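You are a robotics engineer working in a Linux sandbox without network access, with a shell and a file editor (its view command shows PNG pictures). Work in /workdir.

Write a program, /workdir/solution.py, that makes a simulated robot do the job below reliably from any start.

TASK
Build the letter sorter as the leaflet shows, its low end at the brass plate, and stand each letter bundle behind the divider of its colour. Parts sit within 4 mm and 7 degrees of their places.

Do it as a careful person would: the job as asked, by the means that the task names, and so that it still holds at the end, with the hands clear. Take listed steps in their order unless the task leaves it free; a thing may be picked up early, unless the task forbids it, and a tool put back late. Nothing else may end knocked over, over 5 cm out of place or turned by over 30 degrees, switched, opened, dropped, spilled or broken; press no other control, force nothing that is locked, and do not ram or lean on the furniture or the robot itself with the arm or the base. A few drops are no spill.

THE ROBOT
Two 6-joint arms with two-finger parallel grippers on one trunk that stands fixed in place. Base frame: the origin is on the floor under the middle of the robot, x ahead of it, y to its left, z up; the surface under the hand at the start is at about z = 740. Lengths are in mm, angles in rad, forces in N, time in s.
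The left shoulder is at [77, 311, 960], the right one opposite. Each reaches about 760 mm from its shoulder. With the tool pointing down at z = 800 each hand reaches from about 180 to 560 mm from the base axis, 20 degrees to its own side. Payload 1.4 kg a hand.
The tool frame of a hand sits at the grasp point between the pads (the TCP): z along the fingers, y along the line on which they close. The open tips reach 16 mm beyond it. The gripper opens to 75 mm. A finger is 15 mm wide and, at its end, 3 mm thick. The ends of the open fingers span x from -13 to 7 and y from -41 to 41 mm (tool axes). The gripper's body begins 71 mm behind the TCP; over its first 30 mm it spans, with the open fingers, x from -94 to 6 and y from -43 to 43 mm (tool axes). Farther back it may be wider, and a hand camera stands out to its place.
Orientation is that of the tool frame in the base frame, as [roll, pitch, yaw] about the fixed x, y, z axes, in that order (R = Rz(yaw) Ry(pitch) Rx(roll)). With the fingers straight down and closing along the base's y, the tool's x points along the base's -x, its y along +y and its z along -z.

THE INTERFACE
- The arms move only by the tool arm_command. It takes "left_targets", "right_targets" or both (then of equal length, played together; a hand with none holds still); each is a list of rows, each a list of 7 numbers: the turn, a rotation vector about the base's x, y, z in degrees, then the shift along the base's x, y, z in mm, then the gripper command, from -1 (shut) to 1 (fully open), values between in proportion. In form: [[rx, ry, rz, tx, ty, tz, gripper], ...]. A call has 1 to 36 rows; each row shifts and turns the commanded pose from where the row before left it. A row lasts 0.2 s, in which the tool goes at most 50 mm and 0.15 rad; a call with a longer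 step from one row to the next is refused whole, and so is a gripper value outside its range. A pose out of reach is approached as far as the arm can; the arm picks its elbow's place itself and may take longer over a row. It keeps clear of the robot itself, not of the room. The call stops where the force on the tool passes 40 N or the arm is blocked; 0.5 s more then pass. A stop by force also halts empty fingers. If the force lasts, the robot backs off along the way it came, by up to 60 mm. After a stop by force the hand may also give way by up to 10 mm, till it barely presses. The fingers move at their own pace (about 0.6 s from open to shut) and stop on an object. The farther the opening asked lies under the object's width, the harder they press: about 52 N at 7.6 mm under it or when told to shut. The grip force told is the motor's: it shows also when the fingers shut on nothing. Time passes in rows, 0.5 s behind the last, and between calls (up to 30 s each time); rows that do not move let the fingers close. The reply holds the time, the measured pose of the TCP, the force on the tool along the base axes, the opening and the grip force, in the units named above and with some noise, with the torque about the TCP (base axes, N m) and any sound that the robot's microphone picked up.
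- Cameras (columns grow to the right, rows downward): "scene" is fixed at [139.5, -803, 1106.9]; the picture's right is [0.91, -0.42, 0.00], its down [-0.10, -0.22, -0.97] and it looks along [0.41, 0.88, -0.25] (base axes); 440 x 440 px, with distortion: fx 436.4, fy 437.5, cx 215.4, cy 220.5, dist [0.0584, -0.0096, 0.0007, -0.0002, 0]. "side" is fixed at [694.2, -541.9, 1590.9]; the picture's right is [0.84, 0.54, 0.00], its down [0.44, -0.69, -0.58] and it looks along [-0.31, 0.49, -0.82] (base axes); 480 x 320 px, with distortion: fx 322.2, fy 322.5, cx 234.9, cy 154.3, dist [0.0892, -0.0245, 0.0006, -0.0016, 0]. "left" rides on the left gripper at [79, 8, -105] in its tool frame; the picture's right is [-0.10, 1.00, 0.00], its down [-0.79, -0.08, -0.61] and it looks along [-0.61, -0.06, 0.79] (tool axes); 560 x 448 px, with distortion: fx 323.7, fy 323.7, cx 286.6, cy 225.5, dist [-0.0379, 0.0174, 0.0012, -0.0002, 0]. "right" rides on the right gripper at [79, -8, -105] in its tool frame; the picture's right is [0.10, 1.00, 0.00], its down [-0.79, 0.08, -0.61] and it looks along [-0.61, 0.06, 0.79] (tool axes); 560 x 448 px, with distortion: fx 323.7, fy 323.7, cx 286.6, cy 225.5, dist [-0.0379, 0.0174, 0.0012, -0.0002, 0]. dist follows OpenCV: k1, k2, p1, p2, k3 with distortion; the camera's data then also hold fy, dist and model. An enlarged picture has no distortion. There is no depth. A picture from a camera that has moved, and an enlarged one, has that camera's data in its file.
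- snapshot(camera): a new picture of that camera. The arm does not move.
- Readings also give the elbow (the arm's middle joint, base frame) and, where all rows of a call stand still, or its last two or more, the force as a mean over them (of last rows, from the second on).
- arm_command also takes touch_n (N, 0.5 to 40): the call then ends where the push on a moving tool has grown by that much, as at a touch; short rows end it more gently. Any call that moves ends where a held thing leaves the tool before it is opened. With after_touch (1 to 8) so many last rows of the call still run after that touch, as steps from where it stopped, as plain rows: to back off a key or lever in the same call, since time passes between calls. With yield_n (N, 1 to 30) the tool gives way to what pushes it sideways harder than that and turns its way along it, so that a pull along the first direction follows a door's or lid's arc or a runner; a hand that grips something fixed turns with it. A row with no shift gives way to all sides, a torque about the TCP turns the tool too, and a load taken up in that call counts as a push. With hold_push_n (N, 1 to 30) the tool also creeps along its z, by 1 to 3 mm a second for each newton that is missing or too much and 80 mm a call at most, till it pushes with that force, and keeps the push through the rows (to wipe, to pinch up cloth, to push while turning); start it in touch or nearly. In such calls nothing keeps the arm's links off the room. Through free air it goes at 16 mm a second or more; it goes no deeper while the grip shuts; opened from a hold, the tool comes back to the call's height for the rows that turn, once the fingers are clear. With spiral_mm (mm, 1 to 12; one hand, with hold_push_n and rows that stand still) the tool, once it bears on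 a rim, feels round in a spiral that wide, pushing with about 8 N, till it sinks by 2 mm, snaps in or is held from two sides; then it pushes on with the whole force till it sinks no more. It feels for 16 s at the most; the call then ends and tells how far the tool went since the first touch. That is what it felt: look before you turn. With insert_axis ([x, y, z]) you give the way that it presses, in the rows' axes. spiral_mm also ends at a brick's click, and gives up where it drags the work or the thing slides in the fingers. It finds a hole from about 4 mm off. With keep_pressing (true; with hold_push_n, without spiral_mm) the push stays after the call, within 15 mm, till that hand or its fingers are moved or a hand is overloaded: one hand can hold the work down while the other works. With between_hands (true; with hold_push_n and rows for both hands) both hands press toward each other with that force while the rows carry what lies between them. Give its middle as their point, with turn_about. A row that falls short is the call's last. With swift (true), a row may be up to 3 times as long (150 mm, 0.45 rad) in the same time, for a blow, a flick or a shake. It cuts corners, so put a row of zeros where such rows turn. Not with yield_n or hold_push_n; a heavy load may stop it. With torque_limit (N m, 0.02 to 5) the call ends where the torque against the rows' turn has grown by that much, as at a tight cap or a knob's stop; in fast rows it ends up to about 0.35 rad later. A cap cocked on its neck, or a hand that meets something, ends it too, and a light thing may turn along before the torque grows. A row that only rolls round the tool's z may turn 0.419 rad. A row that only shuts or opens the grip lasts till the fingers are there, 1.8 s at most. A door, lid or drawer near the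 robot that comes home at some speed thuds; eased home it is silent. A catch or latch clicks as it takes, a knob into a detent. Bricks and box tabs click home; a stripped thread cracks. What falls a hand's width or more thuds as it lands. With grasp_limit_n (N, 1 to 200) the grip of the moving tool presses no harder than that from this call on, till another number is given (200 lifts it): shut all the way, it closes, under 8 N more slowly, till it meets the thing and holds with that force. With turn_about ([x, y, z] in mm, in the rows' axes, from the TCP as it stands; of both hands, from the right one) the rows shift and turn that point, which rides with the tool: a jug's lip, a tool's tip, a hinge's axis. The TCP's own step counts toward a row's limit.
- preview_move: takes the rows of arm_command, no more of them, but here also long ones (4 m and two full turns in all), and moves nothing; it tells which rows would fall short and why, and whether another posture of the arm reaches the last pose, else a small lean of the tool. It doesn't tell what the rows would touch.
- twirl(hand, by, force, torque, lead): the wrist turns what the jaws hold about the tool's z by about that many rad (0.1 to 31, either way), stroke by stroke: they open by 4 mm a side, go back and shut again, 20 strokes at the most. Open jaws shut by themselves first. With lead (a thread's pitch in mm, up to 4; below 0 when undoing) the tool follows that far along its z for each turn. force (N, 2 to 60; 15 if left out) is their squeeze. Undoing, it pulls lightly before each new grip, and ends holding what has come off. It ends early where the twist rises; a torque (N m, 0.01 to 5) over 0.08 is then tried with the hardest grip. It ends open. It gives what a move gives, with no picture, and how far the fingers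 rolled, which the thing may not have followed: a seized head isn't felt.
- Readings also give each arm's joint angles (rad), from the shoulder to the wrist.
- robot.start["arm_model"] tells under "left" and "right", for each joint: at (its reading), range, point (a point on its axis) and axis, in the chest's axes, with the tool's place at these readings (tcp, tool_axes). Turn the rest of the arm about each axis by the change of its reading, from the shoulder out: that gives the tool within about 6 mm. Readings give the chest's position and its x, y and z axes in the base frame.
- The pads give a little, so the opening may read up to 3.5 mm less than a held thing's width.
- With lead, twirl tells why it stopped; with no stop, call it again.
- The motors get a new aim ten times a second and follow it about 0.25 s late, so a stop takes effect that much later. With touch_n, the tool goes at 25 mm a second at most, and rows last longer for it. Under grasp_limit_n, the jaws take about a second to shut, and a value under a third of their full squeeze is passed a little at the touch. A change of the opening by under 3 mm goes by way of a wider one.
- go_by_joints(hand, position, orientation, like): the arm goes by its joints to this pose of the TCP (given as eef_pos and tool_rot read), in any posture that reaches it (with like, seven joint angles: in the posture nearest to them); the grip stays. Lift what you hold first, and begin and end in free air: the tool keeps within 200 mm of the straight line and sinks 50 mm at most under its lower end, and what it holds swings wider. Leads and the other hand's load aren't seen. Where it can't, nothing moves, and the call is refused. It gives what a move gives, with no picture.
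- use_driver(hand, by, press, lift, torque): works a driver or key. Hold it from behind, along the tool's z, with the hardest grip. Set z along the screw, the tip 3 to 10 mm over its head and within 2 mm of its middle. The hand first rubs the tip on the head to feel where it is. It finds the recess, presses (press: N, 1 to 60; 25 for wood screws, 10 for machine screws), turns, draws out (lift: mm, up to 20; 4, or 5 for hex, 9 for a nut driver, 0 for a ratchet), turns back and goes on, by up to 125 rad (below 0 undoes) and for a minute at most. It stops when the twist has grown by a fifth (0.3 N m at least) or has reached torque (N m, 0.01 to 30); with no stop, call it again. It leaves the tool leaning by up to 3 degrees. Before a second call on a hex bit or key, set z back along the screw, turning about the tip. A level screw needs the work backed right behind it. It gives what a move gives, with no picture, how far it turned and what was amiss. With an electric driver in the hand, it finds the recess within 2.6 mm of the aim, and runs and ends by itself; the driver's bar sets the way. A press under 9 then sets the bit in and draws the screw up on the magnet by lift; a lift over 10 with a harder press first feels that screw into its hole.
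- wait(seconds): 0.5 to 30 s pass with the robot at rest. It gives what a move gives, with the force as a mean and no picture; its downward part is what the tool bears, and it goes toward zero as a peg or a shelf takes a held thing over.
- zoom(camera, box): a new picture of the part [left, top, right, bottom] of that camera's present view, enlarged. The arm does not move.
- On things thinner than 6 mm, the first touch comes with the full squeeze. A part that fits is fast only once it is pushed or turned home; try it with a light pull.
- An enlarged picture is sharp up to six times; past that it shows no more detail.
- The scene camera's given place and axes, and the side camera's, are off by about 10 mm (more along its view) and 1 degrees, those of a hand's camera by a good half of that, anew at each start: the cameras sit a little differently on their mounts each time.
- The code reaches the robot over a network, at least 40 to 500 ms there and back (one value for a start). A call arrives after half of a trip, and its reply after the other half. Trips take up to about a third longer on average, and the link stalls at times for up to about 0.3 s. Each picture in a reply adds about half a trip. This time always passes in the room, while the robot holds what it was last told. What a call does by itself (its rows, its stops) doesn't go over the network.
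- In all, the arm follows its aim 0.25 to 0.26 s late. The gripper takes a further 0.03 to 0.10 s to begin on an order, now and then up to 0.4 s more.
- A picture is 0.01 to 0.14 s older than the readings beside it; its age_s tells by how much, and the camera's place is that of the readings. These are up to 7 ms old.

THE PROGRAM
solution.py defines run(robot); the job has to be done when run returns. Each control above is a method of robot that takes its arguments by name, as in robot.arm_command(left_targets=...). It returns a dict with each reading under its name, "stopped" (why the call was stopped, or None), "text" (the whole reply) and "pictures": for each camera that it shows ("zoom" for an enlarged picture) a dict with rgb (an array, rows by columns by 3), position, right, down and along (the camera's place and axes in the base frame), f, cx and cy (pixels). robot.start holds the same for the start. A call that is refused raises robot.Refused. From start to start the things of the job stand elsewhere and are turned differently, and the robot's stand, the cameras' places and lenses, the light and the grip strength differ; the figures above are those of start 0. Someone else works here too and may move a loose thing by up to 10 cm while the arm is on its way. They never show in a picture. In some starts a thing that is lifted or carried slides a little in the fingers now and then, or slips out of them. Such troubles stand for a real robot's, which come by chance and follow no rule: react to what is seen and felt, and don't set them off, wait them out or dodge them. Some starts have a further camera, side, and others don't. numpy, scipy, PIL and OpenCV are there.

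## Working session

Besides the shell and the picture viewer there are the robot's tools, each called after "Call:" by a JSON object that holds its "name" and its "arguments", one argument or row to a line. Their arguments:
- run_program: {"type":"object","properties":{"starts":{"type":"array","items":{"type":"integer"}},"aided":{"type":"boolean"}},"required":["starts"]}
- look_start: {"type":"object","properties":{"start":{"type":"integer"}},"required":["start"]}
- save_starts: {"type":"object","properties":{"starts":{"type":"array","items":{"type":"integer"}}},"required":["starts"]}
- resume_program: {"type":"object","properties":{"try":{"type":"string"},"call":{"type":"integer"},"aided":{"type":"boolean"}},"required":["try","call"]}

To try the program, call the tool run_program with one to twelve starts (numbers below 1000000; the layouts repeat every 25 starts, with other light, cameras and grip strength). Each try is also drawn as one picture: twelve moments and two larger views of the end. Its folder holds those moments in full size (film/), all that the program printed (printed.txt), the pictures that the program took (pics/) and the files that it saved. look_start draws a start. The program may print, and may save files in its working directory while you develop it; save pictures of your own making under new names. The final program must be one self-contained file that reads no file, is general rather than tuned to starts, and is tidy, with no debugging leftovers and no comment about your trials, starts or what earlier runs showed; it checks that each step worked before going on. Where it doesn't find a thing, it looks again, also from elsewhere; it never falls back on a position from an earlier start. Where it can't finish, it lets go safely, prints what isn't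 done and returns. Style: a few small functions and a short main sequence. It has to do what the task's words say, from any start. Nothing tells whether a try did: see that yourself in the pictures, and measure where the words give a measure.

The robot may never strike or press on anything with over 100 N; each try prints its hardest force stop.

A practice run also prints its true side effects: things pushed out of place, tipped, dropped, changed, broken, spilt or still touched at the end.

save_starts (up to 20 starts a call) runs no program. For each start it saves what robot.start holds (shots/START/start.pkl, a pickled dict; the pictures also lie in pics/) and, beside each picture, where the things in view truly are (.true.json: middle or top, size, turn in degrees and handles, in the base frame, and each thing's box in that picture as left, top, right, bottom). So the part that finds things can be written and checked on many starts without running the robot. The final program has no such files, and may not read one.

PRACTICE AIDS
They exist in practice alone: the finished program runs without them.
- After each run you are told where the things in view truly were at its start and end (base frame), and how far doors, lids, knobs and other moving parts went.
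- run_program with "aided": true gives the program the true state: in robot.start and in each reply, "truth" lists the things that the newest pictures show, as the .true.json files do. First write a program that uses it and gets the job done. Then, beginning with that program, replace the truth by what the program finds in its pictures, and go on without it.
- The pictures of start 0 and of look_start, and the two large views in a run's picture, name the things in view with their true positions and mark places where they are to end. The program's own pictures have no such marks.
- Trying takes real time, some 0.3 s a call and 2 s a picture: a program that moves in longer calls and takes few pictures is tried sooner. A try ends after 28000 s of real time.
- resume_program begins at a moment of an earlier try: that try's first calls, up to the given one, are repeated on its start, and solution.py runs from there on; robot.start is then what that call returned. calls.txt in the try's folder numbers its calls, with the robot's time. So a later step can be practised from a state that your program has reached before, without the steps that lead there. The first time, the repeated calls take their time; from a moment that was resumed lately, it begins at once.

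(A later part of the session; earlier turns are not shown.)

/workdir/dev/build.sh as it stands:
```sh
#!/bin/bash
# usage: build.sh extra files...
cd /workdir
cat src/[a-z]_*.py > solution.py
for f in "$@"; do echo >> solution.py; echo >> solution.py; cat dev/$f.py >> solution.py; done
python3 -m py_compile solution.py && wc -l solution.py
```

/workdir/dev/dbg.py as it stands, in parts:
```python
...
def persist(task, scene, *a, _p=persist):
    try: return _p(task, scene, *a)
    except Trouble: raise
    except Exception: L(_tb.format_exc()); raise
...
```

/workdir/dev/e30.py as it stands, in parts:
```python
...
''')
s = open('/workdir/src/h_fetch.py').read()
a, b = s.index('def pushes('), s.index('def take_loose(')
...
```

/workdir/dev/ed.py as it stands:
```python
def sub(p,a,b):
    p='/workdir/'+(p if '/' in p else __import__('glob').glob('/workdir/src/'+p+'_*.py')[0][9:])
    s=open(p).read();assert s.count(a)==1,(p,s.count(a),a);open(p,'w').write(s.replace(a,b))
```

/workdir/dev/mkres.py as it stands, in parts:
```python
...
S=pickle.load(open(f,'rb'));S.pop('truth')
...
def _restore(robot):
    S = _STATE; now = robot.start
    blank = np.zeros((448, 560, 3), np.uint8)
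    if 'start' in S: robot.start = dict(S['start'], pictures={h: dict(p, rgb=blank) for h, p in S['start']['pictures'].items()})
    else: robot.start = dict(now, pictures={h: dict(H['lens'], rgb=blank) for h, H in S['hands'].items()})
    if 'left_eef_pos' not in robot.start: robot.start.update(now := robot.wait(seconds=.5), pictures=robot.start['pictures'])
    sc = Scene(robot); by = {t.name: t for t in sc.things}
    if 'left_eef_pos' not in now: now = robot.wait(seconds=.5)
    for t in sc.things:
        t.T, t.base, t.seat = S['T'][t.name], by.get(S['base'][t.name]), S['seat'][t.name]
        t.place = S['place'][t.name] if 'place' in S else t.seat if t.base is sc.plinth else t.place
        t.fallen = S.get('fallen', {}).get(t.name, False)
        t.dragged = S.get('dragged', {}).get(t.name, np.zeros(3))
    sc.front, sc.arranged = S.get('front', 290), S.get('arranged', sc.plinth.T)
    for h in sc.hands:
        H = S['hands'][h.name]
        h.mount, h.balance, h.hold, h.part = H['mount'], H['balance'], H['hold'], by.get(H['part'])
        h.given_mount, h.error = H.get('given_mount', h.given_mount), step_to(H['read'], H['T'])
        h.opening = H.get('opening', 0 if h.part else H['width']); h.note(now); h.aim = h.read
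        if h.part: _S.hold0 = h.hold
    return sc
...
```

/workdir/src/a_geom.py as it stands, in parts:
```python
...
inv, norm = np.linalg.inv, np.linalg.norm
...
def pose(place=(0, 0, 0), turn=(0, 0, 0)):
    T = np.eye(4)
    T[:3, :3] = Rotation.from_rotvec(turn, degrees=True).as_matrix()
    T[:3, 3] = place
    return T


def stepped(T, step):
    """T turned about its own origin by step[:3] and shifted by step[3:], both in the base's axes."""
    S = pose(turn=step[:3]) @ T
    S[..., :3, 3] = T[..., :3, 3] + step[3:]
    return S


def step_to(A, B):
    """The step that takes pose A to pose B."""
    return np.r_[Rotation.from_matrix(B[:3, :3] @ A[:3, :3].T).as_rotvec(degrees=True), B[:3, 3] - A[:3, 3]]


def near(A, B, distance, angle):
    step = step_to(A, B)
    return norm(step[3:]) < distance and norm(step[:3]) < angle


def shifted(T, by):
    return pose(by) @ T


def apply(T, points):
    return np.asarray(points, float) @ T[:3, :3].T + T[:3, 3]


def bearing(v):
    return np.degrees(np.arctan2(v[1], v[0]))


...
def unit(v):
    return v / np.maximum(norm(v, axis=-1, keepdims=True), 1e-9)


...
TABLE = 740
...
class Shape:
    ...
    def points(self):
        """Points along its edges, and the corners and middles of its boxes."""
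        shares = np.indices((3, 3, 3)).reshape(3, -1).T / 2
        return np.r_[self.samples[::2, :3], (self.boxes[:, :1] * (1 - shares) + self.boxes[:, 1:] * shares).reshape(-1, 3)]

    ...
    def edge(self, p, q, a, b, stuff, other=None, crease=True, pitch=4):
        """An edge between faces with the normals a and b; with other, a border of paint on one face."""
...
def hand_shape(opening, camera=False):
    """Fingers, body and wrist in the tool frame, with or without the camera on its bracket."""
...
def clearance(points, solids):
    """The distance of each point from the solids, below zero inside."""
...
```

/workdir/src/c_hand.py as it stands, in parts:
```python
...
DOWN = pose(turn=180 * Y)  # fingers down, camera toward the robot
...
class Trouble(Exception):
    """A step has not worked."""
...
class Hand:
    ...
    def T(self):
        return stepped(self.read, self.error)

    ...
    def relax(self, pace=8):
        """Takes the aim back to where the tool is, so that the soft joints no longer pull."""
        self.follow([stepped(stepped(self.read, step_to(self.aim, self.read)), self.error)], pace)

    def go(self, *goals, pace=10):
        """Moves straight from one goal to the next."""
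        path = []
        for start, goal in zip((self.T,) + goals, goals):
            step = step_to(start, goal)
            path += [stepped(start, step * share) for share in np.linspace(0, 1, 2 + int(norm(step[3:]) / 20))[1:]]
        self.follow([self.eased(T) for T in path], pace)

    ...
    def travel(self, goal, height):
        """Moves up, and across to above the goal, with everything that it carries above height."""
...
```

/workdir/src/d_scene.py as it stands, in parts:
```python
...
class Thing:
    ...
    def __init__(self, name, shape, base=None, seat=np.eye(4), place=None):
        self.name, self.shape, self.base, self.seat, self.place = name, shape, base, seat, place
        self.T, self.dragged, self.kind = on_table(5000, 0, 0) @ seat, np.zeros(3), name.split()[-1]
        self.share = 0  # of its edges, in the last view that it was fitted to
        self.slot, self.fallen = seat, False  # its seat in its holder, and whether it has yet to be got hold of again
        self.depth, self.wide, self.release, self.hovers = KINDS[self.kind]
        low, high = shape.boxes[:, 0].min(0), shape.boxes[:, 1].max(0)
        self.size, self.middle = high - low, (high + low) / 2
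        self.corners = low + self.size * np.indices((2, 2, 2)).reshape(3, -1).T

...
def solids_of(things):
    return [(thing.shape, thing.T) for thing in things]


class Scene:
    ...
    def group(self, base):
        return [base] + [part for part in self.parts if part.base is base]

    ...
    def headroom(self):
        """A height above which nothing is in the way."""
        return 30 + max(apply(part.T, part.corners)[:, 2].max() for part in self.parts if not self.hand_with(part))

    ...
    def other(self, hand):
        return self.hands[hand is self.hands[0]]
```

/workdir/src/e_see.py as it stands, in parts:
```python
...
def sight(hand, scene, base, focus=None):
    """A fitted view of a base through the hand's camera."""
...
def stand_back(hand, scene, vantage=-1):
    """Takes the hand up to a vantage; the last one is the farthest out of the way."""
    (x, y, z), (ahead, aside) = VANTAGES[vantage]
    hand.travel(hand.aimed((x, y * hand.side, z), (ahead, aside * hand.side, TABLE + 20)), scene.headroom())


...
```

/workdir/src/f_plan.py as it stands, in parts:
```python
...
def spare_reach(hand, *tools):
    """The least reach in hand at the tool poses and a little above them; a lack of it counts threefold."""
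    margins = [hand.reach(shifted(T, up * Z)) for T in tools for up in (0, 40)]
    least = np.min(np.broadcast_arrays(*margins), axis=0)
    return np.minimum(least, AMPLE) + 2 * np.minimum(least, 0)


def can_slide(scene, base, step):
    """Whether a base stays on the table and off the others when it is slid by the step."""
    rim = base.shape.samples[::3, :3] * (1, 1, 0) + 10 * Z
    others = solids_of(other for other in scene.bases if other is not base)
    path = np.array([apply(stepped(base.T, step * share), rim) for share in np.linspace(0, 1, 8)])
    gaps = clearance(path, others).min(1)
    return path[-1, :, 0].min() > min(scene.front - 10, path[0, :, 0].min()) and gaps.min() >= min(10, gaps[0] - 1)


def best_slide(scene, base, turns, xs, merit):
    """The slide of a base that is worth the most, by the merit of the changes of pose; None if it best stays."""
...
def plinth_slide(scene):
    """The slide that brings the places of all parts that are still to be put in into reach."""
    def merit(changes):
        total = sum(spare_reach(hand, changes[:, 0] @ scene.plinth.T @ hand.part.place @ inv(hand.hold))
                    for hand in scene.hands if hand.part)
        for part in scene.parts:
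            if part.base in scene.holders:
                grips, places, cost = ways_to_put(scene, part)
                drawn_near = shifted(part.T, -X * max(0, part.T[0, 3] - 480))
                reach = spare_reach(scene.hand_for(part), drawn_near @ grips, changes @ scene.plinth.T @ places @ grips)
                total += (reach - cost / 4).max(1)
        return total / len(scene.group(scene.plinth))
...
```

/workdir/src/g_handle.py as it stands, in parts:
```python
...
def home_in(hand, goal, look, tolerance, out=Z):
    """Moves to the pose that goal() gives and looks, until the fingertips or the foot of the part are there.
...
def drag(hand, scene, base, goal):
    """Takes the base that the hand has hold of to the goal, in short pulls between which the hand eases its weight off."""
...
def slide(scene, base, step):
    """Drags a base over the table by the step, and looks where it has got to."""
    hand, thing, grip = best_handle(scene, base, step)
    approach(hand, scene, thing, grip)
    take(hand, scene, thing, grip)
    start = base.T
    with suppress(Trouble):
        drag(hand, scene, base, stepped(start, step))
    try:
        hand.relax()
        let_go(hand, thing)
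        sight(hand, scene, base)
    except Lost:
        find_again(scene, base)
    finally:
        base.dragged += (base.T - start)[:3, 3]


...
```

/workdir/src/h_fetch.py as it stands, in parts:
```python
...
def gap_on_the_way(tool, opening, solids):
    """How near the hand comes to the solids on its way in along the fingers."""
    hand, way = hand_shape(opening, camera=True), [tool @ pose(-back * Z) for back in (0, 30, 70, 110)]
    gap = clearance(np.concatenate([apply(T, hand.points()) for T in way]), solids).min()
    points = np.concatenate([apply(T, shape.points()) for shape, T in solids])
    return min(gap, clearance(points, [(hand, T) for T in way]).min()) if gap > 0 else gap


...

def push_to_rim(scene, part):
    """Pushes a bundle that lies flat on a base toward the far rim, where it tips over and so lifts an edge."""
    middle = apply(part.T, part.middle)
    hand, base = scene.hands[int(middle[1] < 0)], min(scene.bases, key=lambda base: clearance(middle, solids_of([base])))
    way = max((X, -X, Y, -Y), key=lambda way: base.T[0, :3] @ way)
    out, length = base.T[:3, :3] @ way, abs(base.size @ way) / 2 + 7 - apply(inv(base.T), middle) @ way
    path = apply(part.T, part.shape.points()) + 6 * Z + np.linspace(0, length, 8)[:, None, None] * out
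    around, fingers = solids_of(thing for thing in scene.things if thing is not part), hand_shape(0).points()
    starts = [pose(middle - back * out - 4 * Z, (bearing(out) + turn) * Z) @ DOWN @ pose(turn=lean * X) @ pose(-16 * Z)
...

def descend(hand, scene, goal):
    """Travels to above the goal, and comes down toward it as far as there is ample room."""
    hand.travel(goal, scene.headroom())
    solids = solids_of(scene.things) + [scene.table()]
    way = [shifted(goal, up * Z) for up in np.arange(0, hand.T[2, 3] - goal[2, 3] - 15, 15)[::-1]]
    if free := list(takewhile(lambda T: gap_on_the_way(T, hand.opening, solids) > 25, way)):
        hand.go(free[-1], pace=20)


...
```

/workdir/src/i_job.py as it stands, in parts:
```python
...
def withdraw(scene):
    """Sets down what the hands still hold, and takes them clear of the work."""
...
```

```bash
cd /workdir/dev; cat > e37.py <<'E'
from ed import sub
p='/workdir/src/h_fetch.py'; s=open(p).read()
a=s.index('def push_to_rim'); b=s.index('def descend')
s=s[:a]+'''def way_to_rim(scene, part, base):
    """The next push on a bundle that lies flat on a base: first till it overhangs the far rim, then till it tips."""
    way = max((X, -X, Y, -Y), key=lambda way: base.T[0, :3] @ way)
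    length = abs(base.size @ way) / 2 + 7 - apply(inv(base.T) @ part.T, part.middle) @ way
    shift = base.T[:3, :3] @ way * np.clip(length if length < 20 else length - 10, 3, 70)
    path = apply(part.T, part.shape.points()) + np.linspace(6 * Z, 6 * Z + shift, 8)[:, None]
    around = solids_of(thing for thing in scene.things if thing is not part)
    if part.kind != 'bundle' or abs(part.T[2, 1]) < .98 or path[..., 2].min() < TABLE + 20 or clearance(path, around).min() < 0:
        raise Trouble(f'the {part.name} lies where it cannot be gripped')
    return shift


def pushing_poses(hand, scene, part, shift):
    """The poses at which the shut fingers begin and end a push on a flat bundle's edge."""
    middle, fingers = apply(part.T, part.middle) - 4 * Z, hand_shape(0).points()
    around, rows = solids_of(thing for thing in scene.things if thing is not part), []
    for lean, back, turn in product(sorted(range(-24, 25, 6), key=abs), range(90, 50, -2), (90, -90)):
        start = pose(middle - back * unit(shift), (bearing(shift) + turn) * Z) @ DOWN @ pose(turn=lean * X) @ pose(-16 * Z)
        gap = clearance(apply(start, fingers), solids_of([part])).min()
        if 3 < gap < 9 and gap_on_the_way(start, 0, around) > 3:
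            rows.append((start, shifted(start, shift + gap * unit(shift))))
    if not rows:
        raise Trouble(f'there is no room to push the {part.name}')
    return max(rows, key=lambda row: spare_reach(hand, *row))


def push_to_rim(scene, part):
    """Pushes a bundle that lies flat on a base toward the rim, so that a finger can get under it."""
    middle = apply(part.T, part.middle)
    hand, base = scene.hands[int(middle[1] < 0)], min(scene.bases, key=lambda base: clearance(middle, solids_of([base])))
    shift = way_to_rim(scene, part, base)
    start, end, lying = inv(base.T) @ [*pushing_poses(hand, scene, part, shift), part.T]
    stand_back(scene.other(hand), scene)
    hand.opening = 0
    hand.travel(base.T @ start, scene.headroom())
    home_in(hand, lambda: shifted(base.T @ start, 30 * Z), lambda: sight(hand, scene, base), 2)
    hand.go(base.T @ start, pace=5)
    for _ in range(8):
        rest = step_to(hand.T, base.T @ end)[3:]
        if rest @ unit(shift) < 1.5 or not near(hand.read, hand.aim, 15, 5):
            break
        step = rest * min(.8, 25 / norm(rest))
        hand.go(shifted(hand.T, step), pace=4)
        part.T = shifted(base.T @ lying, (shift - rest + step) * (1, 1, 0))
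        with suppress(Lost):
            sight(hand, scene, base)
    hand.relax()
    hand.go(shifted(hand.T, 60 * Z - 5 * unit(shift)), pace=6)


'''+s[b:]
open(p,'w').write(s)
sub('g','''    with suppress(Trouble):
        drag(hand, scene, base, stepped(start, step))
''','''    with suppress(Trouble):
        drag(hand, scene, base, stepped(start, step))
        sight(hand, scene, base)  # the play of the handle in its slot may have left it short
        drag(hand, scene, base, stepped(start, step))
''')
sub('f','gaps.min() >= min(10, gaps[0] - 1)','gaps.min() >= min(7, gaps[0] - 1)')
sub('f','''
    def merit(changes):
        if scene.group(holder) == [holder, part]:
            astray = holder.dragged + (changes[:, 0] @ holder.T - holder.T)[:, :3, 3]
            return -norm(astray, axis=1) * (norm(holder.dragged) > 25)
        return (spare_reach(hand, changes @ part.T @ grips, scene.plinth.T @ places @ grips) - cost / 4).max(1)
    return best_slide(scene, holder, [0], range(-220, 221, 10), merit)
''','''
    def reach(changes):
        return (spare_reach(hand, changes @ part.T @ grips, scene.plinth.T @ places @ grips) - cost / 4).max(1)

    def nearness(changes):
        astray = holder.dragged + [step_to(holder.T, change @ holder.T) for change in changes[:, 0]]
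        return -norm(astray[:, 2:5], axis=1) - 100 * (abs(astray[:, 2]) > 20)

    if scene.group(holder) != [holder, part]:
        return best_slide(scene, holder, [0], range(-220, 221, 10), reach)
    if norm(holder.dragged[2:5]) > 25:
        return best_slide(scene, holder, [0, -10, 10], range(-220, 221, 10), nearness)
''')
sub('g','base.dragged += (base.T - start)[:3, 3]','base.dragged += step_to(start, base.T)')
sub('d','@ seat, np.zeros(3)','@ seat, np.zeros(6)')
sub('dev/mkres.py',"t.dragged = S.get('dragged', {}).get(t.name, np.zeros(3))","t.dragged = np.r_[np.zeros(3), S.get('dragged', {}).get(t.name, np.zeros(3))][-6:]")
E
python3 e37.py; cat > s_y.py <<'E'
def resumed(robot, scene):
    for part in scene.parts[6:8]: persist(build, scene, part)
    withdraw(scene)
E
cd ..; ls runs/030_start127/st_398*; python3 dev/mkres.py runs/030_start127 398 dev/s_y.py
```

```text
runs/030_start127/st_398_s.pkl
1892 solution.py
runs/030_start127/st_398_s.pkl
```

Call:
{"name": "resume_program", "arguments": {
  "try": "030_start127",
  "call": 398,
  "aided": true
}}

```text
start 127: the program ran to its end; ended at 1224 s after 120 calls; force stops 0; side effects: none; picture: runs/041_start127/film.png
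truly, at the start (base frame, mm): sorter plinth middle [535.0, -122.0, 752.0], turned -92.0 degrees; stepped rail middle [594.0, 127.0, 797.0], turned -106.0 degrees; stepped rail middle [630.0, 117.0, 797.0], turned -106.0 degrees; green divider middle [523.0, 148.0, 794.0], turned -106.0 degrees; yellow divider middle [417.0, 180.0, 794.0], turned -106.0 degrees; red divider middle [559.0, 138.0, 794.0], turned -106.0 degrees; blue divider middle [452.0, 169.0, 794.0], turned -106.0 degrees; black divider middle [488.0, 159.0, 794.0], turned -106.0 degrees; green letter bundle middle [578.0, -326.0, 793.0], turned -86.0 degrees; yellow letter bundle middle [463.0, -334.0, 793.0], turned -86.0 degrees; red letter bundle middle [636.0, -321.0, 793.0], turned -86.0 degrees; blue letter bundle middle [520.0, -330.0, 793.0], turned -86.0 degrees; letter holder middle [549.0, -328.0, 753.0], turned -86.0 degrees; board holder middle [523.0, 148.0, 751.0], turned -106.0 degrees
truly, at the end (base frame, mm): sorter plinth middle [448.0, -25.0, 752.0], turned -93.0 degrees; stepped rail middle [446.0, -75.0, 799.0], turned -3.0 degrees; stepped rail middle [451.0, 25.0, 799.0], turned -3.0 degrees; green divider middle [369.0, -22.0, 812.0], turned -93.0 degrees; yellow divider middle [409.0, -24.0, 826.0], turned -92.0 degrees; red divider middle [449.0, -25.0, 840.0], turned -93.0 degrees; blue divider middle [488.0, -27.0, 854.0], turned -93.0 degrees; black divider middle [529.0, -29.0, 868.0], turned 87.0 degrees; green letter bundle middle [491.0, -367.0, 793.0], turned -86.0 degrees; yellow letter bundle middle [374.0, -380.0, 793.0], turned -86.0 degrees; red letter bundle middle [468.0, -26.0, 879.0], turned 88.0 degrees; blue letter bundle middle [433.0, -373.0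, 793.0], turned -86.0 degrees; letter holder middle [461.0, -371.0, 753.0], turned -86.0 degrees; board holder middle [538.0, 183.0, 751.0], turned -100.0 degrees
calls 518 t 1223.8 cpu 21
```

```bash
cd /workdir/dev; cut -c1-150 ../runs/041_start127/log.txt | grep -v -e ' watch' -e ' grip ' | sed -n '1,/put yellow/p' | grep -v 'follow' | head -70
```

```text
398    0  build yellow divider
398    0   slide board holder [0 0 0 40 -45 0]
399  976    take left yellow divider x 0 lean 0
400  976     sight l board 0.82 (8 9) e [-1.3 -2.8 -1.4 2.1 -4.3 -1.3] err [4.7 1.5] -0.5
402  980     sight l board 0.77 (7 8) e [-1.2 -2.3 -1.4 1.2 -4 0.4] err [1.3 2.1] -0.3
404  983     sight l board 0.76 (7 8) e [-1.2 -2.3 -1.4 1.3 -4 0.1] err [1.5 2.8] -0.2
406  988    take width 2.9 off [0.2 -0.1 0.1 -1.8 0 -0.4]
417 1008    sight l board 0.70 (7 6) e [-1.7 -2.9 -1.4 2.5 -5.1 0.8] err [-0.9 4.6] -0.1
419 1013    let_go
422 1018    sight l board 0.78 (7 8) e [-1.4 -2 -1.4 0.5 -4.5 -0.7] err [0.6 2.4] 0.4
422 1018   slide dragged [0 0 -0.4 3.1 58.5 -0]
422 1018   plinth_slide None
422 1018   slide board holder [0 0 10 0 -15 0]
423 1025    take left yellow divider x 0 lean 0
424 1025     sight l board 0.83 (8 9) e [-1.3 -2.7 -1.4 2.1 -4.3 -2.3] err [4.7 3.3] 0.2
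426 1029     sight l board 0.78 (7 8) e [-1.1 -2.2 -1.4 1 -3.9 0] err [1.1 3.5] 0.4
428 1032     sight l board 0.74 (7 6) e [-1.2 -2.2 -1.4 1 -4.1 -0.4] err [0.8 2.2] 0.2
430 1037    take width 3.1 off [0.3 -0.2 -0.2 -2.1 1.5 -0.2]
433 1042    sight l board 0.74 (7 7) e [-1 -2.1 -1.4 0.9 -3.7 -1.3] err [0.3 1.2] -0.3
434 1044    let_go
437 1048    sight l board 0.78 (7 8) e [-1.3 -2 -1.4 0.6 -4.3 -1.4] err [0.4 1.9] -0.2
437 1048   slide dragged [0 0 9.2 1.7 44.2 -0]
437 1048   plinth_slide None
439 1060   take left yellow divider x 0 lean 10
440 1060    sight l board 0.82 (8 9) e [-1.3 -2.6 -1.4 1.7 -4.3 -0.9] err [3 2.2] -0.1
442 1064    sight l board 0.79 (7 8) e [-1.2 -2.5 -1.4 1.4 -4 0.2] err [0.7 2.4] -0.0
444 1069   take width 2.9 off [0.3 -0.3 -0.2 -1.3 0.5 -1.3]
446 1072   sight r plinth 0.88 (9 8 8 8 8 8 8) e [-2.1 -1.3 1.8 -0.9 2.1 -1.2] err [-1.5 3.5] 0.3
446 1072   put yellow divider
```

```bash
cd /workdir; cp -r src dev/src_042; dev/build.sh dbg
```

```text
1860 solution.py
```

Call:
{"name": "run_program", "arguments": {
  "starts": [137,138,139,140,141,142,143,144,145,146,147,148]
}}

```text
start 137: the program ran to its end; ended at 928 s after 504 calls; force stops 0; side effects: none; picture: runs/042_start137/film.png
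truly, at the start (base frame, mm): sorter plinth middle [494.0, -69.0, 752.0], turned 179.0 degrees; stepped rail middle [652.0, 210.0, 797.0], turned -97.0 degrees; stepped rail middle [689.0, 205.0, 797.0], turned -97.0 degrees; green divider middle [579.0, 219.0, 794.0], turned -97.0 degrees; yellow divider middle [469.0, 232.0, 794.0], turned -97.0 degrees; red divider middle [616.0, 214.0, 794.0], turned -97.0 degrees; blue divider middle [505.0, 228.0, 794.0], turned -97.0 degrees; black divider middle [542.0, 223.0, 794.0], turned -97.0 degrees; green letter bundle middle [579.0, -292.0, 793.0], turned -75.0 degrees; yellow letter bundle middle [467.0, -321.0, 793.0], turned -75.0 degrees; red letter bundle middle [635.0, -277.0, 793.0], turned -75.0 degrees; blue letter bundle middle [523.0, -307.0, 793.0], turned -75.0 degrees; letter holder middle [551.0, -299.0, 753.0], turned -75.0 degrees
truly, at the end (base frame, mm): sorter plinth middle [428.0, -69.0, 752.0], turned 179.0 degrees; stepped rail middle [378.0, -69.0, 799.0], turned -91.0 degrees; stepped rail middle [478.0, -70.0, 799.0], turned -91.0 degrees; green divider middle [429.0, 10.0, 812.0], turned 179.0 degrees; yellow divider middle [429.0, -29.0, 826.0], turned 179.0 degrees; red divider middle [428.0, -69.0, 840.0], turned 179.0 degrees; blue divider middle [427.0, -109.0, 854.0], turned 179.0 degrees; black divider middle [427.0, -151.0, 868.0], turned 179.0 degrees; green letter bundle middle [429.0, -8.0, 851.0], turned 179.0 degrees; yellow letter bundle middle [428.0, -47.0, 865.0], turned 179.0 degrees; red letter bundle middle [428.0, -89.0, 879.0], turned 179.0 degrees; blue letter bundle middle [427.0, -129.0, 893.0], turned 179.0 degrees; letter holder middle [556.0, -300.0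, 753.0], turned -76.0 degrees; board holder middle [584.0, 219.0, 751.0], turned -98.0 degrees
Trouble: the first rail has not gone in.
The sorter is built and filled.
calls 504 t 928.3 cpu 119

start 138: the program ran to its end; ended at 823 s after 475 calls; force stops 0; side effects: none; picture: runs/042_start138/film.png
truly, at the start (base frame, mm): sorter plinth middle [486.0, -22.0, 752.0], turned 82.0 degrees; stepped rail middle [558.0, 233.0, 797.0], turned -93.0 degrees; stepped rail middle [595.0, 232.0, 797.0], turned -93.0 degrees; green divider middle [484.0, 237.0, 794.0], turned -93.0 degrees; yellow divider middle [373.0, 242.0, 794.0], turned -93.0 degrees; red divider middle [521.0, 235.0, 794.0], turned -93.0 degrees; blue divider middle [410.0, 240.0, 794.0], turned -93.0 degrees; black divider middle [447.0, 239.0, 794.0], turned -93.0 degrees; green letter bundle middle [565.0, -278.0, 793.0], turned -101.0 degrees; yellow letter bundle middle [452.0, -256.0, 793.0], turned -101.0 degrees; red letter bundle middle [622.0, -290.0, 793.0], turned -101.0 degrees; blue letter bundle middle [509.0, -267.0, 793.0], turned -101.0 degrees; letter holder middle [537.0, -273.0, 753.0], turned -101.0 degrees; board holder middle [484.0, 237.0, 751.0], turned -93.0 degrees
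truly, at the end (base frame, mm): sorter plinth middle [396.0, -26.0, 752.0], turned 81.0 degrees; stepped rail middle [403.0, 24.0, 799.0], turned 171.0 degrees; stepped rail middle [388.0, -75.0, 799.0], turned 171.0 degrees; green divider middle [475.0, -38.0, 812.0], turned 81.0 degrees; yellow divider middle [436.0, -31.0, 826.0], turned 81.0 degrees; red divider middle [396.0, -26.0, 840.0], turned 81.0 degrees; blue divider middle [356.0, -19.0, 854.0], turned 81.0 degrees; black divider middle [317.0, -14.0, 868.0], turned 81.0 degrees; green letter bundle middle [456.0, -34.0, 851.0], turned 82.0 degrees; yellow letter bundle middle [415.0, -29.0, 865.0], turned 81.0 degrees; red letter bundle middle [376.0, -22.0, 879.0], turned -99.0 degrees; blue letter bundle middle [336.0, -15.0, 893.0], turned 81.0 degrees; board holder middle [487.0, 232.0, 751.0], turned -95.0 degrees; letter holder middle [539.0, -272.0, 753.0], turned -102.0 degrees
The sorter is built and filled.
calls 475 t 822.8 cpu 116

start 139: the program ran to its end; ended at 643 s after 430 calls; force stops 0; side effects: none; picture: runs/042_start139/film.png
truly, at the start (base frame, mm): sorter plinth middle [472.0, 1.0, 752.0], turned -98.0 degrees; stepped rail middle [584.0, 239.0, 797.0], turned -105.0 degrees; stepped rail middle [620.0, 230.0, 797.0], turned -105.0 degrees; green divider middle [512.0, 258.0, 794.0], turned -105.0 degrees; yellow divider middle [405.0, 287.0, 794.0], turned -105.0 degrees; red divider middle [548.0, 249.0, 794.0], turned -105.0 degrees; blue divider middle [441.0, 277.0, 794.0], turned -105.0 degrees; black divider middle [477.0, 268.0, 794.0], turned -105.0 degrees; green letter bundle middle [502.0, -246.0, 793.0], turned -79.0 degrees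; yellow letter bundle middle [389.0, -268.0, 793.0], turned -79.0 degrees; red letter bundle middle [559.0, -234.0, 793.0], turned -79.0 degrees; blue letter bundle middle [446.0, -257.0, 793.0], turned -79.0 degrees; letter holder middle [474.0, -251.0, 753.0], turned -79.0 degrees; board holder middle [512.0, 258.0, 751.0], turned -105.0 degrees
truly, at the end (base frame, mm): sorter plinth middle [406.0, -3.0, 752.0], turned -96.0 degrees; stepped rail middle [401.0, -53.0, 799.0], turned -6.0 degrees; stepped rail middle [412.0, 47.0, 799.0], turned -6.0 degrees; green divider middle [327.0, 5.0, 812.0], turned -96.0 degrees; yellow divider middle [367.0, 2.0, 826.0], turned -96.0 degrees; red divider middle [406.0, -3.0, 840.0], turned -96.0 degrees; blue divider middle [446.0, -7.0, 854.0], turned -96.0 degrees; black divider middle [488.0, -12.0, 868.0], turned -96.0 degrees; green letter bundle middle [347.0, 4.0, 851.0], turned -96.0 degrees; yellow letter bundle middle [386.0, 0.0, 865.0], turned -96.0 degrees; red letter bundle middle [426.0, -6.0, 879.0], turned 84.0 degrees; blue letter bundle middle [467.0, -11.0, 893.0], turned -96.0 degrees; letter holder middle [470.0, -252.0, 753.0], turned -79.0 degrees; board holder middle [523.0, 255.0, 751.0], turned -106.0 degrees
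Trouble: the black divider has not gone in.
The sorter is built and filled.
calls 430 t 642.6 cpu 90

start 140: the program ran to its end; ended at 795 s after 492 calls; force stops 0; side effects: none; picture: runs/042_start140/film.png
truly, at the start (base frame, mm): sorter plinth middle [532.0, -91.0, 752.0], turned -86.0 degrees; stepped rail middle [566.0, 176.0, 797.0], turned -98.0 degrees; stepped rail middle [603.0, 171.0, 797.0], turned -98.0 degrees; green divider middle [493.0, 186.0, 794.0], turned -98.0 degrees; yellow divider middle [383.0, 201.0, 794.0], turned -98.0 degrees; red divider middle [530.0, 181.0, 794.0], turned -98.0 degrees; blue divider middle [420.0, 196.0, 794.0], turned -98.0 degrees; black divider middle [456.0, 191.0, 794.0], turned -98.0 degrees; green letter bundle middle [555.0, -331.0, 793.0], turned -102.0 degrees; yellow letter bundle middle [441.0, -306.0, 793.0], turned -102.0 degrees; red letter bundle middle [611.0, -343.0, 793.0], turned -102.0 degrees; blue letter bundle middle [498.0, -319.0, 793.0], turned -102.0 degrees; letter holder middle [526.0, -325.0, 753.0], turned -102.0 degrees; board holder middle [493.0, 186.0, 751.0], turned -98.0 degrees
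truly, at the end (base frame, mm): sorter plinth middle [395.0, -43.0, 752.0], turned -96.0 degrees; stepped rail middle [390.0, -92.0, 799.0], turned -6.0 degrees; stepped rail middle [401.0, 7.0, 799.0], turned -6.0 degrees; green divider middle [315.0, -34.0, 812.0], turned -96.0 degrees; yellow divider middle [355.0, -38.0, 826.0], turned -96.0 degrees; red divider middle [395.0, -43.0, 840.0], turned -96.0 degrees; blue divider middle [435.0, -47.0, 854.0], turned -96.0 degrees; black divider middle [477.0, -52.0, 868.0], turned -96.0 degrees; green letter bundle middle [335.0, -36.0, 851.0], turned -96.0 degrees; yellow letter bundle middle [375.0, -40.0, 865.0], turned -97.0 degrees; red letter bundle middle [414.0, -44.0, 879.0], turned -97.0 degrees; blue letter bundle middle [455.0, -50.0, 893.0], turned -96.0 degrees; letter holder middle [528.0, -333.0, 753.0], turned -101.0 degrees; board holder middle [497.0, 183.0, 751.0], turned -98.0 degrees
The sorter is built and filled.
calls 492 t 795.2 cpu 100

start 141: the program ran to its end; ended at 652 s after 396 calls; force stops 0; side effects: none; picture: runs/042_start141/film.png
truly, at the start (base frame, mm): sorter plinth middle [500.0, -52.0, 752.0], turned -117.0 degrees; stepped rail middle [597.0, 233.0, 797.0], turned -81.0 degrees; stepped rail middle [634.0, 239.0, 797.0], turned -81.0 degrees; green divider middle [524.0, 221.0, 794.0], turned -81.0 degrees; yellow divider middle [415.0, 203.0, 794.0], turned -81.0 degrees; red divider middle [561.0, 227.0, 794.0], turned -81.0 degrees; blue divider middle [451.0, 209.0, 794.0], turned -81.0 degrees; black divider middle [488.0, 215.0, 794.0], turned -81.0 degrees; green letter bundle middle [471.0, -304.0, 793.0], turned -73.0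 degrees; yellow letter bundle middle [361.0, -339.0, 793.0], turned -73.0 degrees; red letter bundle middle [527.0, -287.0, 793.0], turned -73.0 degrees; blue letter bundle middle [416.0, -321.0, 793.0], turned -73.0 degrees; letter holder middle [444.0, -313.0, 753.0], turned -73.0 degrees; board holder middle [524.0, 221.0, 751.0], turned -81.0 degrees
truly, at the end (base frame, mm): sorter plinth middle [403.0, -25.0, 752.0], turned -98.0 degrees; stepped rail middle [397.0, -75.0, 799.0], turned -8.0 degrees; stepped rail middle [410.0, 24.0, 799.0], turned -8.0 degrees; green divider middle [324.0, -15.0, 812.0], turned -98.0 degrees; yellow divider middle [364.0, -20.0, 826.0], turned -98.0 degrees; red divider middle [403.0, -25.0, 840.0], turned -98.0 degrees; blue divider middle [443.0, -30.0, 854.0], turned -98.0 degrees; black divider middle [483.0, -36.0, 868.0], turned -98.0 degrees; green letter bundle middle [344.0, -18.0, 851.0], turned -98.0 degrees; yellow letter bundle middle [383.0, -23.0, 865.0], turned 82.0 degrees; red letter bundle middle [423.0, -29.0, 879.0], turned -98.0 degrees; blue letter bundle middle [464.0, -34.0, 893.0], turned 82.0 degrees; letter holder middle [444.0, -313.0, 753.0], turned -73.0 degrees; board holder middle [534.0, 221.0, 751.0], turned -81.0 degrees
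The sorter is built and filled.
calls 396 t 652.3 cpu 83

start 142: the program ran to its end; ended at 786 s after 424 calls; force stops 0; side effects: none; picture: runs/042_start142/film.png
truly, at the start (base frame, mm): sorter plinth middle [523.0, -67.0, 752.0], turned -86.0 degrees; stepped rail middle [565.0, 181.0, 797.0], turned -88.0 degrees; stepped rail middle [602.0, 182.0, 797.0], turned -88.0 degrees; green divider middle [491.0, 178.0, 794.0], turned -88.0 degrees; yellow divider middle [380.0, 175.0, 794.0], turned -88.0 degrees; red divider middle [528.0, 180.0, 794.0], turned -88.0 degrees; blue divider middle [417.0, 176.0, 794.0], turned -88.0 degrees; black divider middle [454.0, 177.0, 794.0], turned -88.0 degrees; green letter bundle middle [530.0, -282.0, 793.0], turned -82.0 degrees; yellow letter bundle middle [416.0, -299.0, 793.0], turned -82.0 degrees; red letter bundle middle [588.0, -274.0, 793.0], turned -82.0 degrees; blue letter bundle middle [473.0, -290.0, 793.0], turned -82.0 degrees; letter holder middle [502.0, -286.0, 753.0], turned -82.0 degrees; board holder middle [491.0, 178.0, 751.0], turned -88.0 degrees
truly, at the end (base frame, mm): sorter plinth middle [391.0, -58.0, 752.0], turned -85.0 degrees; stepped rail middle [395.0, -108.0, 799.0], turned 5.0 degrees; stepped rail middle [387.0, -8.0, 799.0], turned 5.0 degrees; green divider middle [311.0, -65.0, 812.0], turned -86.0 degrees; yellow divider middle [351.0, -61.0, 826.0], turned -85.0 degrees; red divider middle [391.0, -58.0, 840.0], turned -85.0 degrees; blue divider middle [431.0, -54.0, 854.0], turned -85.0 degrees; black divider middle [471.0, -51.0, 868.0], turned -85.0 degrees; green letter bundle middle [331.0, -62.0, 851.0], turned -85.0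 degrees; yellow letter bundle middle [372.0, -59.0, 865.0], turned -85.0 degrees; red letter bundle middle [410.0, -55.0, 879.0], turned 94.0 degrees; blue letter bundle middle [451.0, -51.0, 893.0], turned -86.0 degrees; letter holder middle [501.0, -288.0, 753.0], turned -83.0 degrees; board holder middle [468.0, 179.0, 751.0], turned -89.0 degrees
The sorter is built and filled.
calls 424 t 786.2 cpu 85

start 143: the program ran to its end; ended at 604 s after 340 calls; force stops 0; side effects: none; picture: runs/042_start143/film.png
truly, at the start (base frame, mm): sorter plinth middle [462.0, -52.0, 752.0], turned -167.0 degrees; stepped rail middle [501.0, 220.0, 797.0], turned -84.0 degrees; stepped rail middle [538.0, 223.0, 797.0], turned -84.0 degrees; green divider middle [427.0, 213.0, 794.0], turned -84.0 degrees; yellow divider middle [317.0, 202.0, 794.0], turned -84.0 degrees; red divider middle [464.0, 216.0, 794.0], turned -84.0 degrees; blue divider middle [354.0, 205.0, 794.0], turned -84.0 degrees; black divider middle [390.0, 209.0, 794.0], turned -84.0 degrees; green letter bundle middle [453.0, -284.0, 793.0], turned -93.0 degrees; yellow letter bundle middle [338.0, -278.0, 793.0], turned -93.0 degrees; red letter bundle middle [511.0, -287.0, 793.0], turned -93.0 degrees; blue letter bundle middle [396.0, -281.0, 793.0], turned -93.0 degrees; letter holder middle [425.0, -282.0, 753.0], turned -93.0 degrees; board holder middle [427.0, 213.0, 751.0], turned -84.0 degrees; sorter leaflet middle [729.0, -175.0, 873.0], turned -99.0 degrees
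truly, at the end (base frame, mm): sorter plinth middle [363.0, -40.0, 752.0], turned -167.0 degrees; stepped rail middle [314.0, -52.0, 799.0], turned -77.0 degrees; stepped rail middle [412.0, -30.0, 799.0], turned -77.0 degrees; green divider middle [345.0, 37.0, 812.0], turned -167.0 degrees; yellow divider middle [354.0, -2.0, 826.0], turned -167.0 degrees; red divider middle [363.0, -41.0, 840.0], turned -167.0 degrees; blue divider middle [373.0, -80.0, 854.0], turned -167.0 degrees; black divider middle [382.0, -121.0, 868.0], turned -167.0 degrees; green letter bundle middle [350.0, 18.0, 851.0], turned -167.0 degrees; yellow letter bundle middle [358.0, -21.0, 865.0], turned -167.0 degrees; red letter bundle middle [369.0, -59.0, 879.0], turned -167.0 degrees; blue letter bundle middle [378.0, -99.0, 893.0], turned -167.0 degrees; letter holder middle [425.0, -282.0, 753.0], turned -93.0 degrees; board holder middle [427.0, 213.0, 751.0], turned -84.0 degrees
The sorter is built and filled.
calls 340 t 603.8 cpu 95

start 144: the program ran to its end; ended at 681 s after 367 calls; force stops 0; side effects: none; picture: runs/042_start144/film.png
truly, at the start (base frame, mm): sorter plinth middle [404.0, -119.0, 752.0], turned -76.0 degrees; stepped rail middle [543.0, 176.0, 797.0], turned -95.0 degrees; stepped rail middle [580.0, 173.0, 797.0], turned -95.0 degrees; green divider middle [469.0, 183.0, 794.0], turned -95.0 degrees; yellow divider middle [358.0, 192.0, 794.0], turned -95.0 degrees; red divider middle [506.0, 179.0, 794.0], turned -95.0 degrees; blue divider middle [395.0, 189.0, 794.0], turned -95.0 degrees; black divider middle [432.0, 186.0, 794.0], turned -95.0 degrees; green letter bundle middle [446.0, -354.0, 793.0], turned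 -86.0 degrees; yellow letter bundle middle [330.0, -362.0, 793.0], turned -86.0 degrees; red letter bundle middle [504.0, -351.0, 793.0], turned -86.0 degrees; blue letter bundle middle [388.0, -358.0, 793.0], turned -86.0 degrees; letter holder middle [417.0, -356.0, 753.0], turned -86.0 degrees; board holder middle [469.0, 183.0, 751.0], turned -95.0 degrees
truly, at the end (base frame, mm): sorter plinth middle [348.0, -75.0, 752.0], turned -86.0 degrees; stepped rail middle [353.0, -125.0, 799.0], turned 4.0 degrees; stepped rail middle [345.0, -26.0, 799.0], turned 4.0 degrees; green divider middle [269.0, -82.0, 812.0], turned -86.0 degrees; yellow divider middle [309.0, -78.0, 826.0], turned -86.0 degrees; red divider middle [349.0, -76.0, 840.0], turned -86.0 degrees; blue divider middle [388.0, -72.0, 854.0], turned -86.0 degrees; black divider middle [430.0, -70.0, 868.0], turned -86.0 degrees; green letter bundle middle [289.0, -80.0, 851.0], turned -85.0 degrees; yellow letter bundle middle [329.0, -76.0, 865.0], turned -85.0 degrees; red letter bundle middle [369.0, -73.0, 879.0], turned -86.0 degrees; blue letter bundle middle [409.0, -70.0, 893.0], turned -86.0 degrees; letter holder middle [417.0, -356.0, 753.0], turned -86.0 degrees; board holder middle [476.0, 178.0, 751.0], turned -97.0 degrees
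The sorter is built and filled.
calls 367 t 681.1 cpu 93

start 145: the program ran to its end; ended at 735 s after 435 calls; force stops 0; side effects: none; picture: runs/042_start145/film.png
truly, at the start (base frame, mm): sorter plinth middle [453.0, 6.0, 752.0], turned -172.0 degrees; stepped rail middle [583.0, 301.0, 797.0], turned -80.0 degrees; stepped rail middle [619.0, 307.0, 797.0], turned -80.0 degrees; green divider middle [510.0, 288.0, 794.0], turned -80.0 degrees; yellow divider middle [400.0, 269.0, 794.0], turned -80.0 degrees; red divider middle [546.0, 294.0, 794.0], turned -80.0 degrees; blue divider middle [437.0, 275.0, 794.0], turned -80.0 degrees; black divider middle [473.0, 282.0, 794.0], turned -80.0 degrees; green letter bundle middle [559.0, -273.0, 793.0], turned -100.0 degrees; yellow letter bundle middle [445.0, -253.0, 793.0], turned -100.0 degrees; red letter bundle middle [616.0, -283.0, 793.0], turned -100.0 degrees; blue letter bundle middle [502.0, -263.0, 793.0], turned -100.0 degrees; letter holder middle [530.0, -268.0, 753.0], turned -100.0 degrees; board holder middle [510.0, 288.0, 751.0], turned -80.0 degrees
truly, at the end (base frame, mm): sorter plinth middle [378.0, -21.0, 752.0], turned 179.0 degrees; stepped rail middle [328.0, -20.0, 799.0], turned -91.0 degrees; stepped rail middle [428.0, -22.0, 799.0], turned -91.0 degrees; green divider middle [380.0, 58.0, 812.0], turned 179.0 degrees; yellow divider middle [379.0, 19.0, 826.0], turned 179.0 degrees; red divider middle [378.0, -21.0, 840.0], turned 179.0 degrees; blue divider middle [377.0, -61.0, 854.0], turned 179.0 degrees; black divider middle [376.0, -103.0, 868.0], turned -1.0 degrees; green letter bundle middle [380.0, 40.0, 851.0], turned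 179.0 degrees; yellow letter bundle middle [378.0, 1.0, 865.0], turned 179.0 degrees; red letter bundle middle [377.0, -41.0, 879.0], turned 179.0 degrees; blue letter bundle middle [377.0, -81.0, 893.0], turned 179.0 degrees; letter holder middle [529.0, -270.0, 753.0], turned -100.0 degrees; board holder middle [520.0, 288.0, 751.0], turned -79.0 degrees
The sorter is built and filled.
calls 435 t 734.8 cpu 90

start 146: the program ran to its end; ended at 774 s after 453 calls; force stops 0; side effects: none; picture: runs/042_start146/film.png
truly, at the start (base frame, mm): sorter plinth middle [464.0, -77.0, 752.0], turned 17.0 degrees; stepped rail middle [538.0, 206.0, 797.0], turned -98.0 degrees; stepped rail middle [575.0, 201.0, 797.0], turned -98.0 degrees; green divider middle [465.0, 217.0, 794.0], turned -98.0 degrees; yellow divider middle [355.0, 233.0, 794.0], turned -98.0 degrees; red divider middle [502.0, 212.0, 794.0], turned -98.0 degrees; blue divider middle [392.0, 228.0, 794.0], turned -98.0 degrees; black divider middle [429.0, 222.0, 794.0], turned -98.0 degrees; green letter bundle middle [555.0, -315.0, 793.0], turned -85.0 degrees; yellow letter bundle middle [439.0, -324.0, 793.0], turned -85.0 degrees; red letter bundle middle [613.0, -310.0, 793.0], turned -85.0 degrees; blue letter bundle middle [497.0, -320.0, 793.0], turned -85.0 degrees; letter holder middle [526.0, -317.0, 753.0], turned -85.0 degrees; board holder middle [465.0, 217.0, 751.0], turned -98.0 degrees
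truly, at the end (base frame, mm): sorter plinth middle [399.0, -69.0, 752.0], turned 7.0 degrees; stepped rail middle [448.0, -63.0, 799.0], turned 97.0 degrees; stepped rail middle [349.0, -75.0, 799.0], turned 97.0 degrees; green divider middle [409.0, -148.0, 812.0], turned 7.0 degrees; yellow divider middle [403.0, -109.0, 826.0], turned 7.0 degrees; red divider middle [399.0, -69.0, 840.0], turned 7.0 degrees; blue divider middle [393.0, -29.0, 854.0], turned 7.0 degrees; black divider middle [389.0, 10.0, 868.0], turned 7.0 degrees; green letter bundle middle [406.0, -128.0, 851.0], turned 7.0 degrees; yellow letter bundle middle [400.0, -87.0, 865.0], turned 7.0 degrees; red letter bundle middle [395.0, -46.0, 879.0], turned 7.0 degrees; blue letter bundle middle [391.0, -9.0, 893.0], turned 7.0 degrees; board holder middle [461.0, 215.0, 751.0], turned -100.0 degrees; letter holder middle [530.0, -316.0, 753.0], turned -86.0 degrees
The sorter is built and filled.
calls 453 t 773.9 cpu 122

start 147: the program ran to its end; ended at 610 s after 343 calls; force stops 0; side effects: none; picture: runs/042_start147/film.png
truly, at the start (base frame, mm): sorter plinth middle [437.0, -21.0, 752.0], turned 1.0 degrees; stepped rail middle [536.0, 240.0, 797.0], turned -81.0 degrees; stepped rail middle [572.0, 246.0, 797.0], turned -81.0 degrees; green divider middle [463.0, 228.0, 794.0], turned -81.0 degrees; yellow divider middle [353.0, 211.0, 794.0], turned -81.0 degrees; red divider middle [499.0, 234.0, 794.0], turned -81.0 degrees; blue divider middle [390.0, 217.0, 794.0], turned -81.0 degrees; black divider middle [426.0, 222.0, 794.0], turned -81.0 degrees; green letter bundle middle [471.0, -292.0, 793.0], turned -99.0 degrees; yellow letter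 bundle middle [356.0, -273.0, 793.0], turned -99.0 degrees; red letter bundle middle [528.0, -301.0, 793.0], turned -99.0 degrees; blue letter bundle middle [413.0, -282.0, 793.0], turned -99.0 degrees; letter holder middle [442.0, -287.0, 753.0], turned -99.0 degrees; board holder middle [463.0, 228.0, 751.0], turned -81.0 degrees
truly, at the end (base frame, mm): sorter plinth middle [407.0, -11.0, 752.0], turned -9.0 degrees; stepped rail middle [456.0, -18.0, 799.0], turned 81.0 degrees; stepped rail middle [357.0, -2.0, 799.0], turned 81.0 degrees; green divider middle [393.0, -89.0, 812.0], turned -9.0 degrees; yellow divider middle [400.0, -50.0, 826.0], turned -9.0 degrees; red divider middle [406.0, -10.0, 840.0], turned -9.0 degrees; blue divider middle [413.0, 29.0, 854.0], turned -9.0 degrees; black divider middle [419.0, 68.0, 868.0], turned -9.0 degrees; green letter bundle middle [396.0, -69.0, 851.0], turned -9.0 degrees; yellow letter bundle middle [403.0, -30.0, 865.0], turned -9.0 degrees; red letter bundle middle [409.0, 10.0, 879.0], turned -9.0 degrees; blue letter bundle middle [416.0, 49.0, 893.0], turned 171.0 degrees; letter holder middle [442.0, -287.0, 753.0], turned -99.0 degrees; board holder middle [446.0, 230.0, 751.0], turned -83.0 degrees
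The sorter is built and filled.
calls 343 t 610.2 cpu 105

start 148: the program ran to its end; ended at 405 s after 200 calls; force stops 0; side effects: ls plinth on the floor; picture: runs/042_start148/film.png
truly, at the start (base frame, mm): sorter plinth middle [589.0, -65.0, 752.0], turned 82.0 degrees; stepped rail middle [604.0, 219.0, 797.0], turned -103.0 degrees; stepped rail middle [640.0, 211.0, 797.0], turned -103.0 degrees; green divider middle [532.0, 236.0, 794.0], turned -103.0 degrees; yellow divider middle [424.0, 261.0, 794.0], turned -103.0 degrees; red divider middle [568.0, 227.0, 794.0], turned -103.0 degrees; blue divider middle [460.0, 253.0, 794.0], turned -103.0 degrees; black divider middle [496.0, 244.0, 794.0], turned -103.0 degrees; green letter bundle middle [549.0, -320.0, 793.0], turned -89.0 degrees; yellow letter bundle middle [433.0, -322.0, 793.0], turned -89.0 degrees; red letter bundle middle [607.0, -319.0, 793.0], turned -89.0 degrees; blue letter bundle middle [491.0, -321.0, 793.0], turned -89.0 degrees; letter holder middle [520.0, -321.0, 753.0], turned -89.0 degrees; board holder middle [532.0, 236.0, 751.0], turned -103.0 degrees
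truly, at the end (base frame, mm): sorter plinth middle [174.0, 356.0, 12.0], turned -75.0 degrees; stepped rail middle [544.0, 232.0, 797.0], turned -106.0 degrees; stepped rail middle [578.0, 219.0, 797.0], turned -106.0 degrees; green divider middle [469.0, 251.0, 794.0], turned -106.0 degrees; yellow divider middle [366.0, 297.0, 794.0], turned -106.0 degrees; red divider middle [504.0, 241.0, 794.0], turned -106.0 degrees; blue divider middle [402.0, 286.0, 794.0], turned -106.0 degrees; black divider middle [439.0, 262.0, 794.0], turned -106.0 degrees; green letter bundle middle [549.0, -320.0, 793.0], turned -89.0 degrees; yellow letter bundle middle [433.0, -322.0, 793.0], turned -89.0 degrees; red letter bundle middle [607.0, -319.0, 793.0], turned -89.0 degrees; blue letter bundle middle [491.0, -321.0, 793.0], turned -89.0 degrees; board holder middle [472.0, 251.0, 751.0], turned -106.0 degrees; letter holder middle [520.0, -321.0, 753.0], turned -89.0 degrees
Trouble: the first rail has not gone in.
Trouble: the plinth is not where it was.
Trouble: the plinth cannot be found.
Trouble: the plinth is not where it was.
Trouble: the plinth cannot be found.
Trouble: the plinth is not where it was.
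Trouble: the plinth cannot be found.
Trouble: the plinth is not where it was.
Trouble: the plinth cannot be found.
Trouble: the plinth is not where it was.
Trouble: the plinth cannot be found.
Trouble: the plinth is not where it was.
Giving up: the plinth is not where it was.
Not in place: first rail, second rail, black divider, blue divider, red divider, green divider, yellow divider, red bundle, blue bundle, green bundle, yellow bundle.
calls 200 t 404.6 cpu 77
```

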